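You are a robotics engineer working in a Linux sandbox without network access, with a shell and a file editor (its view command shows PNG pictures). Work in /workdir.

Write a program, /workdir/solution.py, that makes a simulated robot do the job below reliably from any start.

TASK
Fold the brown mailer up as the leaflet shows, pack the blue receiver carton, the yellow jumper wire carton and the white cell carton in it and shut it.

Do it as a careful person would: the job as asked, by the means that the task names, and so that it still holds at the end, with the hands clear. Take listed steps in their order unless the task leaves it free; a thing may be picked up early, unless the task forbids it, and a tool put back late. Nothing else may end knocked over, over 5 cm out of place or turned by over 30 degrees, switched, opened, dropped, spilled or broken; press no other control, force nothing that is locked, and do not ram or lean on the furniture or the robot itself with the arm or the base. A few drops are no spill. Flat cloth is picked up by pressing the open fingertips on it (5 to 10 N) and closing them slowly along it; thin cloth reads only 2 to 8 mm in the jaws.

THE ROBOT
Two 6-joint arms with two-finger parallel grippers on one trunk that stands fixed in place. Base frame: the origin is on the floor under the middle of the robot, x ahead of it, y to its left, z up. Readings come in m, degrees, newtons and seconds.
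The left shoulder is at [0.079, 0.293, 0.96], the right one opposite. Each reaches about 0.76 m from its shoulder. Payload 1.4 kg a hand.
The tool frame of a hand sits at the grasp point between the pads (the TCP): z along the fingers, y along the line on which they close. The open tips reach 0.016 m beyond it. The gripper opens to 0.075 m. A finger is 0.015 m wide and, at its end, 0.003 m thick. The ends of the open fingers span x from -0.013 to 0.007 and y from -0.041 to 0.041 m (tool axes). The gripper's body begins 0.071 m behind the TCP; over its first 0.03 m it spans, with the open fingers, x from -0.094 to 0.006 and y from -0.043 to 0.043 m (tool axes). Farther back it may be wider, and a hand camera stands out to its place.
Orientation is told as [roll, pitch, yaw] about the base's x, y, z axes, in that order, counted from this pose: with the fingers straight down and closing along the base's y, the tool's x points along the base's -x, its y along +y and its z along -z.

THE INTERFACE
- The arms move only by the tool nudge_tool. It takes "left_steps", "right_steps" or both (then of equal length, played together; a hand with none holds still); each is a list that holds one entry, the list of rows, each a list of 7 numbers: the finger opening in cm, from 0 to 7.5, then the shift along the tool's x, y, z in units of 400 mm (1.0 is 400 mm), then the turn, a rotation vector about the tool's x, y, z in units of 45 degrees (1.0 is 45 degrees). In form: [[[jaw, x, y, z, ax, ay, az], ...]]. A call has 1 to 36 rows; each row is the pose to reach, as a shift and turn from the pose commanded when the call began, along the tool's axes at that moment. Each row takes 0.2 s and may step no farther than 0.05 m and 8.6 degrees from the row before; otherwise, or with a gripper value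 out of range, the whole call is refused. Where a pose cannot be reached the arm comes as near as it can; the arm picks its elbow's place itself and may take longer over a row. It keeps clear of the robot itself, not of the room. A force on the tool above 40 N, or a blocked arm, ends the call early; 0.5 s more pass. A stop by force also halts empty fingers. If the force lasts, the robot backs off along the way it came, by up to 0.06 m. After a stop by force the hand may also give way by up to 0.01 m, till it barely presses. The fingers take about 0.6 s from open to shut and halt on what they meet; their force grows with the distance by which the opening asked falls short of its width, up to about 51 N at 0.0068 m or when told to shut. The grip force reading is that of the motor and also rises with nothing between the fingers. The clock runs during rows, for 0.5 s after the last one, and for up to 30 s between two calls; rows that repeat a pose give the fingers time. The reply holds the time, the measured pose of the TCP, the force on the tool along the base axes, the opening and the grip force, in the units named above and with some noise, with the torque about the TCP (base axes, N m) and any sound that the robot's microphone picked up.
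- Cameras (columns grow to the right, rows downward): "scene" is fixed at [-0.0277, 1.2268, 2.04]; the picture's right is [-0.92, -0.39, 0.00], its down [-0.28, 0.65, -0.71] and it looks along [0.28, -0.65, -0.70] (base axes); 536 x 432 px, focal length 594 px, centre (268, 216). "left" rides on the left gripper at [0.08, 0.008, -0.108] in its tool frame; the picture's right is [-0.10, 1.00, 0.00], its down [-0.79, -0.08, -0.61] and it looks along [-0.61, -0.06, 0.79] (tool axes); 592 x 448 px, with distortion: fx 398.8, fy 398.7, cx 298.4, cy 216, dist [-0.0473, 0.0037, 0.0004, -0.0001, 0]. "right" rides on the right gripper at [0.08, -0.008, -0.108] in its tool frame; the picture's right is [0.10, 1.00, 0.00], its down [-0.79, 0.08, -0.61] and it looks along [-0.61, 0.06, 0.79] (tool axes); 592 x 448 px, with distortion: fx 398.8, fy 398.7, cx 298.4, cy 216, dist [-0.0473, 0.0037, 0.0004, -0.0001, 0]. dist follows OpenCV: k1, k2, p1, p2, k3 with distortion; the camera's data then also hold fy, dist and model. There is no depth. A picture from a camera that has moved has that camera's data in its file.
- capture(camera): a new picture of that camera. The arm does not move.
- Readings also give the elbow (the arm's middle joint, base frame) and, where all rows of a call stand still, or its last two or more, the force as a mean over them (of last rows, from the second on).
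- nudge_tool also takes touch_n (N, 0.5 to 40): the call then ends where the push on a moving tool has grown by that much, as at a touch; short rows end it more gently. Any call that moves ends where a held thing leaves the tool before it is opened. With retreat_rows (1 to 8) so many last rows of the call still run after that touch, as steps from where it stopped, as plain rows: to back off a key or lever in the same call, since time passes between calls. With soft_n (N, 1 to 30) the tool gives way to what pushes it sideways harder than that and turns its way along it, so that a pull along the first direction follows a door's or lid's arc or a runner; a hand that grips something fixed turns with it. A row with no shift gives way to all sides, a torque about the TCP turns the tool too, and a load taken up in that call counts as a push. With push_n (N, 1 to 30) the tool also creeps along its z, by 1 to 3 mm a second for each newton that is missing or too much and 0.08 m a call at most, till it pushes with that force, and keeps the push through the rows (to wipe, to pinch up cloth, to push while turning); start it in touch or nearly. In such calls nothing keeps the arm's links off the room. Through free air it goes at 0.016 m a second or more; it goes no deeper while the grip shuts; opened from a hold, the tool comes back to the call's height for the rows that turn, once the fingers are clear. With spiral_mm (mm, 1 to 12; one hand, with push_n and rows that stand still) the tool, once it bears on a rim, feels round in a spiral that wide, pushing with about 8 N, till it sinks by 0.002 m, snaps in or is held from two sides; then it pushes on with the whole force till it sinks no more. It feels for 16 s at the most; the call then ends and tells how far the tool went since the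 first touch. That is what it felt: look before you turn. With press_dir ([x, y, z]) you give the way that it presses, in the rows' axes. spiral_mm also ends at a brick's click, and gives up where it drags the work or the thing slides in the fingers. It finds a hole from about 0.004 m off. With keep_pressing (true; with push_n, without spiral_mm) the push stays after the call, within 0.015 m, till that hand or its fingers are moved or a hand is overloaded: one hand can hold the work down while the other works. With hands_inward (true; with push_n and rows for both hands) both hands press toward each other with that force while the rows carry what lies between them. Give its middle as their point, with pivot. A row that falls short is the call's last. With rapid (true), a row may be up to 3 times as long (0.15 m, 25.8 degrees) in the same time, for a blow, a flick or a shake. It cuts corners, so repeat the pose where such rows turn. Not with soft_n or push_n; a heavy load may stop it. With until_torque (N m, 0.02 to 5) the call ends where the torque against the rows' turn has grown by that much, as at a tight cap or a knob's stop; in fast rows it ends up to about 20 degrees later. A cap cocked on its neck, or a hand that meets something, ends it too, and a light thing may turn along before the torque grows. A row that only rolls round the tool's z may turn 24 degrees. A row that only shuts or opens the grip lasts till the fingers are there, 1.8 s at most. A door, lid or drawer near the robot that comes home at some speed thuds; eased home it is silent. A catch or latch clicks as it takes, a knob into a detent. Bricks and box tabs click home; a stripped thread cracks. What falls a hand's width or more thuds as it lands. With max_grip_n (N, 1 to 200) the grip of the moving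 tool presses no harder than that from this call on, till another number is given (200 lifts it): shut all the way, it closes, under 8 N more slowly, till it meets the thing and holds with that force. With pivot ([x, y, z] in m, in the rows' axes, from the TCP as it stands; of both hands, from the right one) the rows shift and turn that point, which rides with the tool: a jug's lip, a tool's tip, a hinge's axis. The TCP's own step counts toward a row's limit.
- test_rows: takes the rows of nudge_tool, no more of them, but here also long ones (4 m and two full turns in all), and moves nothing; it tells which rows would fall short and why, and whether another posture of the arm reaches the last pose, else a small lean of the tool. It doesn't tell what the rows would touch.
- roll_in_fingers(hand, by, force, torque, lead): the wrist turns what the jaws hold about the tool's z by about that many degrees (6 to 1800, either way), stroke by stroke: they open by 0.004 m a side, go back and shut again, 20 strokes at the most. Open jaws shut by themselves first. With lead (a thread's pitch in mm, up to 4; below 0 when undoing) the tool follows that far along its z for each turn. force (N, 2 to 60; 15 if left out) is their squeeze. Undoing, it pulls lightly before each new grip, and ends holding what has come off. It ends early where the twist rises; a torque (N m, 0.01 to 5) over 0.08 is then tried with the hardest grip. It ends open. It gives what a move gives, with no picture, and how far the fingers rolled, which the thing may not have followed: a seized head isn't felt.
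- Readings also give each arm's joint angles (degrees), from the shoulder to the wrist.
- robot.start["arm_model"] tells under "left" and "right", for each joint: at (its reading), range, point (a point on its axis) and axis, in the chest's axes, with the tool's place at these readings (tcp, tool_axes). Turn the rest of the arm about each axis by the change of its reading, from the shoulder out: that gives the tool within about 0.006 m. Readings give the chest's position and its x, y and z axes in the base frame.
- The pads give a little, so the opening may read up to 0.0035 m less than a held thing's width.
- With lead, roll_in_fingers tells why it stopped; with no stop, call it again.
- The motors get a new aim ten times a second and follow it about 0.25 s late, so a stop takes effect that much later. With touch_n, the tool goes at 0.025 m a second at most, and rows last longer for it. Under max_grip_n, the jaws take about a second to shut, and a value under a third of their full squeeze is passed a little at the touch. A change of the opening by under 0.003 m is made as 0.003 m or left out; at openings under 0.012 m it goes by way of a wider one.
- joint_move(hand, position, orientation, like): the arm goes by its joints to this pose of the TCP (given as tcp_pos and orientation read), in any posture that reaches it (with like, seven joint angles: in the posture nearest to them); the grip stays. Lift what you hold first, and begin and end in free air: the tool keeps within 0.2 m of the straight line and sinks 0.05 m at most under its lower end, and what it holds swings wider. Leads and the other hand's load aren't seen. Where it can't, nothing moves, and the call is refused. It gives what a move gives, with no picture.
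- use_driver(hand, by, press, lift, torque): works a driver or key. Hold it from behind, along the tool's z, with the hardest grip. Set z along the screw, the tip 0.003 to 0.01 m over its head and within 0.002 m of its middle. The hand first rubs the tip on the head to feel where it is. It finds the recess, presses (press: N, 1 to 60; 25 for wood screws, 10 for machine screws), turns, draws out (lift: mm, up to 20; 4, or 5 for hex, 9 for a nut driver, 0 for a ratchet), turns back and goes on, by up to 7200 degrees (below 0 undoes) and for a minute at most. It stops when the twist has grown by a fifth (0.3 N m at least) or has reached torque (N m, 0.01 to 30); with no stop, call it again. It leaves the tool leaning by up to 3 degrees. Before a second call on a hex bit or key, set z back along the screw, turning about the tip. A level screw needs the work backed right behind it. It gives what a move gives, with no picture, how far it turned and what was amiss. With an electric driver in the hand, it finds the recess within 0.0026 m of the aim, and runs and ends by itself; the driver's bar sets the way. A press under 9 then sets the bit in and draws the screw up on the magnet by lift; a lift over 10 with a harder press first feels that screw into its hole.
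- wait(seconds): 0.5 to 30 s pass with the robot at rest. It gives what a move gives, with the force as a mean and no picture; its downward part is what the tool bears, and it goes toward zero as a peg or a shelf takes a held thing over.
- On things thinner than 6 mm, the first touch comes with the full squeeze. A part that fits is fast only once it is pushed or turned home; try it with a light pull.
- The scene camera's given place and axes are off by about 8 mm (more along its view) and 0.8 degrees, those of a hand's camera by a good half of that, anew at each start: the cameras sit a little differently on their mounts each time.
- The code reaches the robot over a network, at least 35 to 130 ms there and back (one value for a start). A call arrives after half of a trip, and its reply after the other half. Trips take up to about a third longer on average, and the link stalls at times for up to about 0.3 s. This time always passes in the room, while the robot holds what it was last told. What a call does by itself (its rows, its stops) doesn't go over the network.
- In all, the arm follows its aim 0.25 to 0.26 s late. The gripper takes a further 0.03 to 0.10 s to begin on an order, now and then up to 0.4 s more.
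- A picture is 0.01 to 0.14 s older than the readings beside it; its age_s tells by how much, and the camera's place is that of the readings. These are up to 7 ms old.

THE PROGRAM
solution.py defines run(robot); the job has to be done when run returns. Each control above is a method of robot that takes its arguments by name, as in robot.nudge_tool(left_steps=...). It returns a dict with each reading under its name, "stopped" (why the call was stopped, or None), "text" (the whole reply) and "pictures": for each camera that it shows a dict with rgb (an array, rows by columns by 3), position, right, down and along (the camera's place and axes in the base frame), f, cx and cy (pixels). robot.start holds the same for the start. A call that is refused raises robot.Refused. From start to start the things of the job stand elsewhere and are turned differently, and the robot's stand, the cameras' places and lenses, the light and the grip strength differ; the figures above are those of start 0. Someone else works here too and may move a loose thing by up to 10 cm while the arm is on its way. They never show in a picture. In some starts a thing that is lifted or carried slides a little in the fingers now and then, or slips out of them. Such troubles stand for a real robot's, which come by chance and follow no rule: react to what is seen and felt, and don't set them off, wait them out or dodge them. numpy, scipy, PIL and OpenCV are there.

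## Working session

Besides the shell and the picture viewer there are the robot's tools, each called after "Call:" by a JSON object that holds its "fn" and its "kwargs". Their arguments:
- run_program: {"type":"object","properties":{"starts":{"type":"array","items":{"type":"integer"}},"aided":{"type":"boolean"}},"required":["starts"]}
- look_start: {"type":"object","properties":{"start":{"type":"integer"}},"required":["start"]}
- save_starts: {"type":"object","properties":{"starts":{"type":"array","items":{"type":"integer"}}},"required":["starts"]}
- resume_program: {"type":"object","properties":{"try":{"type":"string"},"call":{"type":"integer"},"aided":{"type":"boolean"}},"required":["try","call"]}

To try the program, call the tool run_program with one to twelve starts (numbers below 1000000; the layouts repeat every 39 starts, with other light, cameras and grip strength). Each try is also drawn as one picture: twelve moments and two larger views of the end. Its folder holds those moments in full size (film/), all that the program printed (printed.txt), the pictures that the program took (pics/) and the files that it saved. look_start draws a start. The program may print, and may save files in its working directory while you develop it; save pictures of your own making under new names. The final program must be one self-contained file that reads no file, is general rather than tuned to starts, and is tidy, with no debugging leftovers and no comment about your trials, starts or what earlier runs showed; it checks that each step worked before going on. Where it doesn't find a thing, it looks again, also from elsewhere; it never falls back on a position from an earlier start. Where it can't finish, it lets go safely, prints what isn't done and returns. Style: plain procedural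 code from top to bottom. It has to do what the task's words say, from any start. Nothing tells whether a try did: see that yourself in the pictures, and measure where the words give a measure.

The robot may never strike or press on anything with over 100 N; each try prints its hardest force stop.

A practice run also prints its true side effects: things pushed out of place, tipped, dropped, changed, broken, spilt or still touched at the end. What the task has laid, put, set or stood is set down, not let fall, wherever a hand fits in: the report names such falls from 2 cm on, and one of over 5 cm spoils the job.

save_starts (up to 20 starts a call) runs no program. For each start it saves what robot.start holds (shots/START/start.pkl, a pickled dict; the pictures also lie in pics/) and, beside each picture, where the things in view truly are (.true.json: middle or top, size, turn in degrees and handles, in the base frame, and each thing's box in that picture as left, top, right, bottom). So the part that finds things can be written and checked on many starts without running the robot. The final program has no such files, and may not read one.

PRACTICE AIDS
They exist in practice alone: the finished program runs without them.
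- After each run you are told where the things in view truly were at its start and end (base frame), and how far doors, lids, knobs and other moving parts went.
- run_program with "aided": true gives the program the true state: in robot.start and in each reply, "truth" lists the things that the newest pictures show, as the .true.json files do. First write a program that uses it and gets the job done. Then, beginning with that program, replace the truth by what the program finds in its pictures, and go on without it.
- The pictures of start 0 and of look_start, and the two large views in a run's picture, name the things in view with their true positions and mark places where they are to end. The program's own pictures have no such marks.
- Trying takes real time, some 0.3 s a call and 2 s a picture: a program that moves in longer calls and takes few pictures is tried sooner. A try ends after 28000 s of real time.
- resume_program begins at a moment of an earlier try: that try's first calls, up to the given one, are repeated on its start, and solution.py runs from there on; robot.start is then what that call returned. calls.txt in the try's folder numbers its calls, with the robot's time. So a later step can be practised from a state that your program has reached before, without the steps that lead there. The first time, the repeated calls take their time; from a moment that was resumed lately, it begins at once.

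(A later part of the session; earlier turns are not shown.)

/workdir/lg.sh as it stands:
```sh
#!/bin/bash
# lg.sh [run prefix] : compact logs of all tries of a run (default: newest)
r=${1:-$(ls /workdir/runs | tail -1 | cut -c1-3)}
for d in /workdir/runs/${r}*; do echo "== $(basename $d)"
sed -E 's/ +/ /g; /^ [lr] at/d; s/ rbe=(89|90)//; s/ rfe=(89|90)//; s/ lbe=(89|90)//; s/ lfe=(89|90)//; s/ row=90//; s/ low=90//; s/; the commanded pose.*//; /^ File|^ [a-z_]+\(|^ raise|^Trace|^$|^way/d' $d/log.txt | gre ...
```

```bash
cd /workdir && ./lg.sh
```

```text
== 104_start19
restored 256 0.0
under 1 [ 5.8 -210.7 16.4] [ 0. -206.3 16. ] [7.7, 4.7, 4.2] [1. 1.] [-4.9, -1.0, 1.9]
17 2 [ 5.4 -203. 37. ] [ 4.7 -203.5 35.1] [13.1, 8.0, 7.2] [2.2 1.9] [-1.5, -2.1, -5.0]
 fit 0.92
look r outer+=-1/-0 err [ 0.4 -0.6] 0.6 moved [2. 1.]
under 4 [ 4.2 -208.6 16.1] [ -0. -206.3 16. ] [8.5, 4.7, 4.2] [0.1 0.7] [-6.5, -0.9, 2.7]
17 5 [ 6.4 -201.7 39.9] [ 4.7 -203.5 35.1] [15.0, 7.7, 6.8] [0.3 0.7] [-0.2, -0.6, -4.4]
 fit 0.92
look r outer+=-0/0 err [ 0.4 -0.4] 0.6 moved [0. 0.]
under 7 [ 4.8 -209.5 16.5] [ 0. -206.3 16. ] [8.9, 4.1, 3.6] [0.2 0.7] [-5.8, -0.4, 2.6]
17 8 [ 6.2 -201.4 39. ] [ 4.7 -203.5 35.1] [15.0, 7.4, 6.6] [0.2 0.8] [-0.2, -1.1, -4.6]
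 fit 0.91
look r outer+=0/1 err [ 0.2 -0.3] 0.5 moved [0. 0.]
under 10 [ 4. -209.5 16.3] [ 0. -206.3 16. ] [8.9, 4.1, 3.7] [-0.2 0.4] [-5.5, 0.2, 2.3]
17 11 [ 6.2 -201.5 38.5] [ 4.7 -203.5 35.1] [15.0, 6.9, 6.1] [-0.2 0.5] [-0.5, -0.9, -4.6]
 fit 0.91
look r outer+=1/2 err [ 0.5 -0. ] 0.4 moved [0. 0.]
```

```bash
cd /workdir && ls && cat e.py && wc -l src/*
```

```text
__pycache__
build.py
cal.pkl
cal1.py
cal2.py
cal3.py
cal4.py
cal5.py
cal6.py
cal_D.pkl
crop.py
dev.py
dry.py
e.py
ed.py
final.py
fit0.pkl
fit0.py
fit1.py
fitcol.py
fitcol2.py
geo.py
gview.py
kin.py
l.sh
last.sh
lg.sh
lib0.py
log.txt
mont.py
mot.py
o1.py
o10.pkl
o10.py
o11.py
o12.py
o13.py
o14.py
o15.py
o16.py
o17.py
o18.py
o2.py
o3.py
o30.py
o31.py
o32.py
o33.py
o34.py
o35.py
o36.py
o37.py
o4.py
o5.pkl
o5.py
o6.py
o7.pkl
o7.py
o8.py
o9.py
off.py
pics
roll.py
rows.pkl
runs
shape.py
shots
solution.py
src
src_bak_2030
src_bak_2200
src_bak_2300
src_bak_2350
src_old
start0
summ.py
t1.py
t2.py
tops.py
truth.py
v
vis.py
vis0.py
@guarded
def run(robot):
    restore(robot,'103','up'); hand='right'
    def see(t):
        take('scene'); v=take(hand); a=true_angles(); _SN[0]+=1; cv2.imwrite(f's{_SN[0]:03d}_go.png',v['rgb'][:,:,::-1])
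        B=np.linalg.inv(bench_of()); j=arms[hand]['jaw']; tip=lambda P: np.round(place(B@P,(-0.005,-j/2,0))*1000,1)
        log(t,_SN[0],tip(true_pose(hand)),tip(arms[hand]['goal']),[a.get(n+'+') for n in ('outer','top','inner')],np.round((true_box()-world['box'])[:2,3]*1000,1),world['reply']['right_contact_force'])
    def lifted(angle, out=0.0):
        return hand_at(hand, bench, on_arc(0.0909, 0.116 + out, angle, 0, 0.0015), 48, -20, 0, (0, 0.02, 0))
    for k in range(4):
        bench=held_for(hand)
        get_under(hand, bench, 0.2203, 0.04, 7); see('under')
        go(hand, *[(lifted(a), across(hand, bench, a)) for a in (10,17)], speed=0.08, rest=1); see('17')
        go(hand,lifted(10),lifted(10,0.04),speed=0.08)
        stand_by(hand); look(hand,'outer+')
   376 src/a_core.py
    43 src/b_0model.py
   203 src/b_vision.py
   189 src/b_wtrack.py
    61 src/b_xcarton.py
   106 src/c_calib.py
   342 src/d_fold.py
   259 src/e_sides.py
   372 src/f_pack.py
   132 src/g_lid.py
    85 src/h_main.py
  2168 total
```

```bash
cd /workdir && cat src/a_core.py src/b_0model.py
```

```text
import re
from contextlib import suppress
from functools import lru_cache
from itertools import permutations

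import numpy as np
import cv2
from scipy.ndimage import map_coordinates
from scipy.optimize import least_squares
from scipy.spatial import ConvexHull
from scipy.spatial.distance import cdist
from scipy.spatial.transform import Rotation

HANDS = ("left", "right")
SIDE = {"left": -1, "right": 1}
TABLE = 0.740
BOARD = 0.003
TIP = np.array([0.0, 0.0, 0.016])
DOWN = np.diag([-1.0, 1.0, -1.0])
JOINTS = [0, 1, 3, 4, 5, 6]
STIFFNESS = np.array([80.0, 80.0, 80.0, 10.0, 10.0, 10.0])
FRICTION = np.radians([0.44, 1.47, 1.08, 1.28, 1.07, 1.02])
SAG = np.radians([0.0, -0.18, -0.18, 0.0, 0.0, 0.0])
X, Y, Z = np.eye(3)
GRIPPER_BODY = np.array([(x, y, z) for x in (-0.094, 0.008) for y in (-0.045, 0.045) for z in (-0.075, -0.107)])
GRIPPER_CAMERA = np.array([(x, y, z) for x in (0.072, 0.104) for y in (-0.022, 0.022) for z in (-0.12, -0.152)])

world = {}
arms = {}


class Unfinished(Exception):
    """A step that could not be done."""


class Hindered(Exception):
    """A move that ended before its goal."""


# ---------------------------------------------------------------- geometry

def turn(vector):
    """The rotation matrix of a rotation vector."""
    return cv2.Rodrigues(np.asarray(vector, float))[0]


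def spin(axis, degrees):
    return turn(np.asarray(axis, float) * np.radians(degrees))


def turn_of(matrix):
    return Rotation.from_matrix(matrix).as_rotvec()


def unit(vector):
    vector = np.asarray(vector, float)
    return vector / np.linalg.norm(vector, axis=-1, keepdims=True)


def frame(axes=np.eye(3), origin=(0, 0, 0)):
    result = np.eye(4)
    result[:3, :3] = axes
    result[:3, 3] = origin
    return result


def place(pose, points):
    return np.asarray(points, float) @ pose[:3, :3].T + pose[:3, 3]


def flat_frame(x, y, angle, z=TABLE):
    return frame(turn(Z * angle), (x, y, z))


def heading(pose):
    return np.arctan2(pose[1, 0], pose[0, 0])


def wrap(angle):
    return (angle + np.pi) % (2 * np.pi) - np.pi


def blend(a, b, share):
    step = turn_of(b[:3, :3] @ a[:3, :3].T)
    return frame(turn(step * share) @ a[:3, :3], a[:3, 3] + share * (b[:3, 3] - a[:3, 3]))


def gap(a, b):
    """Distance in m and angle in degrees between two poses."""
    return (np.linalg.norm(a[:3, 3] - b[:3, 3]),
            np.degrees(np.linalg.norm(turn_of(a[:3, :3] @ b[:3, :3].T))))


def shifted(pose, step):
    return frame(pose[:3, :3], pose[:3, 3] + step)


# -------------------------------------------------------------- kinematics

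def chain(hand, q):
    """A point and the direction of each joint's axis, and the pose of the fingertips, at the joint angles q."""
    arm = arms[hand]
    axes, origin = np.eye(3), arm["shift"]
    points, lines = np.empty((6, 3)), np.empty((6, 3))
    for i in range(6):
        point, line = arm["point"][i], arm["axis"][i]
        points[i], lines[i] = axes @ point + origin, axes @ line
        axes = axes @ turn(line * (q[i] - arm["at"][i]))
        origin = points[i] - axes @ point
    return points, lines, frame(axes, origin) @ arm["home"]


def forward(hand, q):
    return chain(hand, q)[2]


def jacobian_at(hand, q):
    points, lines, pose = chain(hand, q)
    return np.vstack([np.cross(lines, pose[:3, 3] - points).T, lines.T])


def inverse(hand, pose, q):
    """Joint angles near q for a pose of the fingertips, and by how much they miss it."""
    low, high = arms[hand]["range"].T
    weight = np.array([1, 1, 1, 0.1, 0.1, 0.1])
    q = np.array(q, float)
    for _ in range(40):
        now = forward(hand, q)
        error = weight * np.r_[pose[:3, 3] - now[:3, 3], turn_of(pose[:3, :3] @ now[:3, :3].T)]
        if np.linalg.norm(error) < 1e-5:
            break
        jacobian = jacobian_at(hand, q) * weight[:, None]
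        push = jacobian.T @ error
        jacobian[:, ((q <= low) & (push < 0)) | ((q >= high) & (push > 0))] = 0
        step = jacobian.T @ np.linalg.solve(jacobian @ jacobian.T + 1e-5 * np.eye(6), error)
        if np.abs(step).max() < 1e-6:
            break
        q = np.clip(q + step * min(1, 0.3 / np.abs(step).max()), low, high)
    return q, np.linalg.norm(error)


def read_pose(hand):
    reply = world["reply"]
    axes = Rotation.from_euler("xyz", reply[hand + "_orientation"], degrees=True).as_matrix() @ DOWN
    return frame(axes, reply[hand + "_tcp_pos"] + axes @ TIP + arms[hand]["shift"])


def read_joints(hand):
    q = np.radians(np.array(world["reply"][hand + "_joint angles"])[JOINTS])
    return inverse(hand, read_pose(hand), q)[0]


def true_pose(hand):
    """Where the fingertips are, by the readings and the calibration."""
    return forward(hand, read_joints(hand) + arms[hand]["offset"])


def set_up(robot):
    world.update(robot=robot, reply=robot.start, clicks=0, carrying=None, holder=None, rolled=[], cartons={}, packed={},
                 angles={}, views=[], blanks=[])
    chest = np.array([0.0, 0.0, round(robot.start["chest position"][2], 3)])
    for hand in HANDS:
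        model = robot.start["arm_model"][hand]
        axes = Rotation.from_matrix(np.array(model["tool_axes"]).T).as_matrix()
        arms[hand] = arm = {
            "at": np.radians(np.array(model["at"])[JOINTS]),
            "range": np.radians(np.array(model["range"])[JOINTS]),
            "point": np.array(model["point"])[JOINTS] + chest,
            "axis": unit(np.array(model["axis"])[JOINTS]),
            "home": frame(axes, model["tcp"] + chest + axes @ TIP),
            "offset": np.zeros(6),
            "shift": np.zeros(3),
            "lead": np.zeros(6),
            "force": np.zeros(6),
            "jaw": 0.075,
            "mount": camera_mount(hand),
        }
        arm["q"] = read_joints(hand)
        arm["goal"] = arm["sent"] = forward(hand, arm["q"])


def camera_mount(hand):
    """The nominal pose of a hand's camera in the frame of the fingertips."""
    side = SIDE[hand]
    right, along = unit([0.1 * side, 1.0, 0.0]), unit([-0.6094, 0.0609 * side, 0.7905])
    axes = Rotation.from_matrix(np.array([right, np.cross(along, right), along]).T).as_matrix()
    return frame(axes, np.array([0.08, -0.008 * side, -0.108]) - TIP)


# ------------------------------------------------------------------ motion

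def play(aims, **options):
    """One call of rows (commanded pose, opening) for each moving hand; tells what cut it short, if anything."""
    to_tcp, steps = frame(origin=-TIP), {}
    for hand, rows in aims.items():
        back = np.linalg.inv(arms[hand]["sent"] @ to_tcp)
        steps[hand + "_steps"] = [[]]
        for pose, jaw in rows[:36]:
            step = back @ pose @ to_tcp
            row = np.r_[100 * jaw, step[:3, 3] / 0.4, turn_of(step[:3, :3]) / np.radians(45)]
            steps[hand + "_steps"][0].append(row.tolist())
            arms[hand]["sent"], arms[hand]["jaw"] = pose, jaw
    reply = world["reply"] = world["robot"].nudge_tool(**steps, **options)
    world["clicks"] += reply["text"].count("click")
    return reply["stopped"] or ("a pose was out of reach" if "out of reach" in reply["text"] else "")


def send(aims, **options):
    """Plays any number of rows. A stop also unloads the resting hand, which then gets its command again."""
    while any(aims.values()):
        aims, played = within_steps(aims), 36
        trouble = play(aims, **options)
        if trouble:
            resting = {hand: [(arms[hand]["sent"], arms[hand]["jaw"])] for hand in HANDS if hand not in aims}
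            for _ in range(3):
                if all([adopt_pose(hand) for hand in HANDS]):
                    break
            if resting and play(within_steps(resting)) or "left the tool" not in trouble or world["carrying"]:
                for hand in aims:
                    synchronise(hand)
                raise Hindered(trouble)
            played = max(1, int((re.findall(r"row (\d+)", trouble) or [1])[0]) - 1)
        aims = {hand: rows[played:] for hand, rows in aims.items()}


def adopt_pose(hand):
    """Makes the pose that the arm is commanded to known, by a joint move to where it stands; tells whether that ran through."""
    pose = arms[hand]["sent"] = forward(hand, read_joints(hand))
    angles = Rotation.from_matrix(pose[:3, :3] @ DOWN).as_euler("xyz", degrees=True)
    position = place(pose, -TIP) - arms[hand]["shift"]
    try:
        world["reply"] = world["robot"].joint_move(hand=hand, position=position.tolist(), orientation=angles.tolist(),
                                                   like=world["reply"][hand + "_joint angles"])
    except world["robot"].Refused:
        log("REFUSED joint move", hand)
        return True
    return not world["reply"]["stopped"]


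def synchronise(hand):
    """Gives up the arm's goal for the pose in which it stands."""
    arm = arms[hand]
    arm.update(q=read_joints(hand) + arm["offset"], lead=np.zeros(6), force=np.zeros(6))
    arm["goal"] = forward(hand, arm["q"])
    adopt_pose(hand)


def command(hand):
    """The pose to ask for, so that the soft joints come to rest at their goal and bear the wanted force."""
    arm = arms[hand]
    low, high = arm["range"].T
    strain = jacobian_at(hand, arm["q"]).T @ arm["force"] / STIFFNESS
    q = arm["q"] - arm["offset"] + arm["lead"] + SAG + strain
    return forward(hand, np.clip(q, low + 0.002, high - 0.002))


def plan(hand, stops, speed, jaw):
    """Rows through poses or (pose, force or wrench) pairs, with a lead on each joint that makes up for its friction."""
    arm = arms[hand]
    rows = []
    for stop in stops:
        pose, force = stop if isinstance(stop, tuple) else (stop, np.zeros(3))
        force = np.r_[force, np.zeros(6 - len(force))]
        begin, before = arm["goal"], arm["force"]
        distance, angle = gap(begin, pose)
        count = int(np.ceil(max(1, distance / (0.2 * speed) - 0.01, angle / 5.5, np.linalg.norm(force - before) / 3)))
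        for share in np.arange(1, count + 1) / count:
            q = inverse(hand, blend(begin, pose, share), arm["q"])[0]
            limit = np.maximum(FRICTION, np.abs(arm["lead"]))
            arm["lead"] = np.clip(arm["lead"] + 8 * (q - arm["q"]), -limit, limit)
            if np.abs(q - arm["q"]).max() > 1e-3:
                arm["lead"] = np.clip(arm["lead"], -FRICTION, FRICTION)
            arm["q"], arm["force"] = q, before + share * (force - before)
            rows.append((command(hand), jaw))
        arm["goal"] = pose
    return rows


def within_steps(aims):
    """Splits rows, for all hands alike, wherever one would step too far."""
    result = {hand: [] for hand in aims}
    last = {hand: arms[hand]["sent"] for hand in aims}
    for row in zip(*aims.values()):
        now = dict(zip(aims, row))
        parts = max(int(np.ceil((np.array(gap(last[hand], now[hand][0])) / (0.045, 8.0)).max())) for hand in aims)
        parts = max(parts, 1)
        for hand, (pose, jaw) in now.items():
            result[hand] += [(blend(last[hand], pose, (k + 1) / parts), jaw) for k in range(parts)]
            last[hand] = pose
    return result


def move(paths, speed=0.15, jaw=None, rest=0, **options):
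    """Takes the fingertips of one hand or both through lists of poses."""
    aims = {}
    for hand, poses in paths.items():
        opening = jaw.get(hand) if isinstance(jaw, dict) else jaw
        rows = plan(hand, poses, speed, arms[hand]["jaw"] if opening is None else opening)
        aims[hand] = rows
    count = max(len(rows) for rows in aims.values()) + rest
    send({hand: rows + rows[-1:] * (count - len(rows)) for hand, rows in aims.items()}, **options)


def go(hand, *poses, speed=0.2, jaw=None, rest=0):
    move({hand: list(poses)}, speed, jaw, rest)


def settle(*hands, within=0.0012):
    """Corrects what friction has left of a move through free air."""
    for _ in range(4):
        aims = {}
        for hand in hands:
            arm = arms[hand]
            if gap(true_pose(hand), forward(hand, arm["q"]))[0] < within:
                continue
            error = arm["q"] - arm["offset"] - read_joints(hand)
            held = (arm["lead"] + error) * np.sign(error)
            fresh = np.sign(error) * np.maximum(held, 0.85 * FRICTION)
            arm["lead"] = np.where(np.abs(error) > np.radians(0.1), fresh, arm["lead"] * 0.8)
            aims[hand] = [(command(hand), arm["jaw"])] * 3
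        if not aims:
            return
        send(aims)


def tool(position, yaw=0.0, pitch=0.0, roll=0.0):
    """A pose of the fingertips: straight down, then rolled, pitched and turned."""
    return frame(spin(Z, yaw) @ spin(Y, pitch) @ spin(X, roll) @ DOWN, position)


def bearing(hand, point):
    base = arms[hand]["point"][0]
    return np.degrees(np.arctan2(point[1] - base[1], point[0] - base[0]))


def solve(hand, pose, margin=3.0):
    """Joint angles for a pose that keep clear of the joints' limits, or None."""
    low, high = arms[hand]["range"].T
    for twist in (0.0, 1.5, -1.5):
        q, miss = inverse(hand, pose, np.array([np.radians(bearing(hand, pose[:3, 3])), 0.6, 1.6, 0.9, 1.57, twist]))
        if miss < 1e-4 and np.minimum(q - low, high - q).min() > np.radians(margin):
            return q
    return None


def fits(hand, pose, margin=8.0):
    """Whether the arm reaches a pose with room to spare and the gripper stays clear of the robot's own shelf."""
    corners = place(pose, np.vstack([GRIPPER_BODY, GRIPPER_CAMERA]))
    return bool(np.all((corners[:, 0] > 0.18) | (corners[:, 2] > 0.9) & (corners[:, 0] > 0.13))) and solve(hand, pose, margin) is not None


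def joint_path(hand, begin, pose):
    """Poses from the joint angles begin to a pose, each joint turning evenly, no lower than the straight line."""
    end = solve(hand, pose, 0.5)
    if end is None:
        raise Hindered("a pose was out of reach")
    shares = np.linspace(0, 1, 2 + int(np.abs(end - begin).max() / 0.1))[1:]
    poses = [forward(hand, begin + (end - begin) * share) for share in shares]
    for stop, share in zip(poses, shares):
        stop[2, 3] = max(stop[2, 3], forward(hand, begin)[2, 3] * (1 - share) + pose[2, 3] * share)
    return poses


def follow(hand, path, speed, jaw, rest):
    """A move through free air. Where the arm ends far from its goal, it gets its command anew."""
    go(hand, *path, speed=speed, jaw=jaw, rest=rest)
    arm = arms[hand]
    if np.abs(read_joints(hand) + arm["offset"] - arm["q"]).max() > np.radians(2.5):
        log("ASTRAY", hand, np.degrees(read_joints(hand) + arm["offset"] - arm["q"]).round(1))
        row = arm["sent"], arm["jaw"]
        adopt_pose(hand)
        send({hand: [row] * 3})


def travel(hand, pose, jaw=None, rest=0):
    follow(hand, joint_path(hand, arms[hand]["q"], pose), 0.25, jaw, rest)
# -------------------------------------------------------------- the mailer
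# Its frame: the middle of the base's underside, x to the right wall, y to the lid. Each panel is told as it
# lies in the flat blank: the panel it hangs on, the way that leads away from that, the crease's distance
# from the middle, and its corners in mm. Panels that come in pairs end in "+" and "-".

def both_halves(half):
    return half + [(-x, y) for x, y in half[::-1]]


def make_panels():
    middle = {
        "base": (None, Y, 0, both_halves([(90.9, -54), (90.9, 54)])),
        "front": ("base", -Y, 54, both_halves([(0, -106.6), (7, -109.6), (10, -116.6), (87.3, -116.6), (87.3, -54)])),
        "back": ("base", Y, 54, both_halves([(87.3, 54), (87.3, 117.2)])),
        "lid": ("back", Y, 117.2, both_halves([(79.3, 117.2), (79.3, 222)])),
        "tuck": ("lid", Y, 222, both_halves([(76, 222), (76, 265), (71, 277), (60, 281.5)]))}
    paired = {
        "front ear": ("front", 87.3, [(87.3, -114.8), (111, -113.5), (135.6, -100), (135.6, -61), (132, -58), (87.3, -58)]),
        "back ear": ("back", 87.3, [(87.3, 58), (132, 58), (135.6, 61), (135.6, 100), (111, 113.5), (87.3, 114.8)]),
        "wing": ("lid", 79.3, [(79.3, 118), (90, 120), (101, 125.5), (111, 133), (122, 146), (133, 164), (133, 196),
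                               (79.3, 216)]),
        "outer": ("base", 90.9, [(90.9, -55.5), (153.9, -55.5), (153.9, 55.5), (90.9, 55.5)]),
        "top": ("outer", 153.9, [(153.9, -52.3), (160.6, -52.3), (160.6, 52.3), (153.9, 52.3)]),
        "inner": ("top", 160.6, [(160.6, -52), (220.3, -48.3), (220.3, 48.3), (160.6, 52)])}
    panels = {name: (parent, way, crease / 1000, np.array(corners) / 1000)
              for name, (parent, way, crease, corners) in middle.items()}
    for sign, side in (("+", 1), ("-", -1)):
        for name, (parent, crease, corners) in paired.items():
            panels[name + sign] = (parent + sign if parent in paired else parent, side * X, crease / 1000,
                                   np.array(corners[::side]) * (side, 1) / 1000)
    return panels


PANELS = make_panels()


def panel_poses(box, angles):
    """For each panel, the pose that takes it from the flat blank to where it is at these crease angles."""
    poses = {None: box}
    for name, (parent, way, crease, _) in PANELS.items():
        axes, pivot = spin(np.cross(way, Z), angles.get(name, 0.0)), way * crease + Z * BOARD / 2
        poses[name] = poses[parent] @ frame(axes, pivot - axes @ pivot)
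    return poses
```

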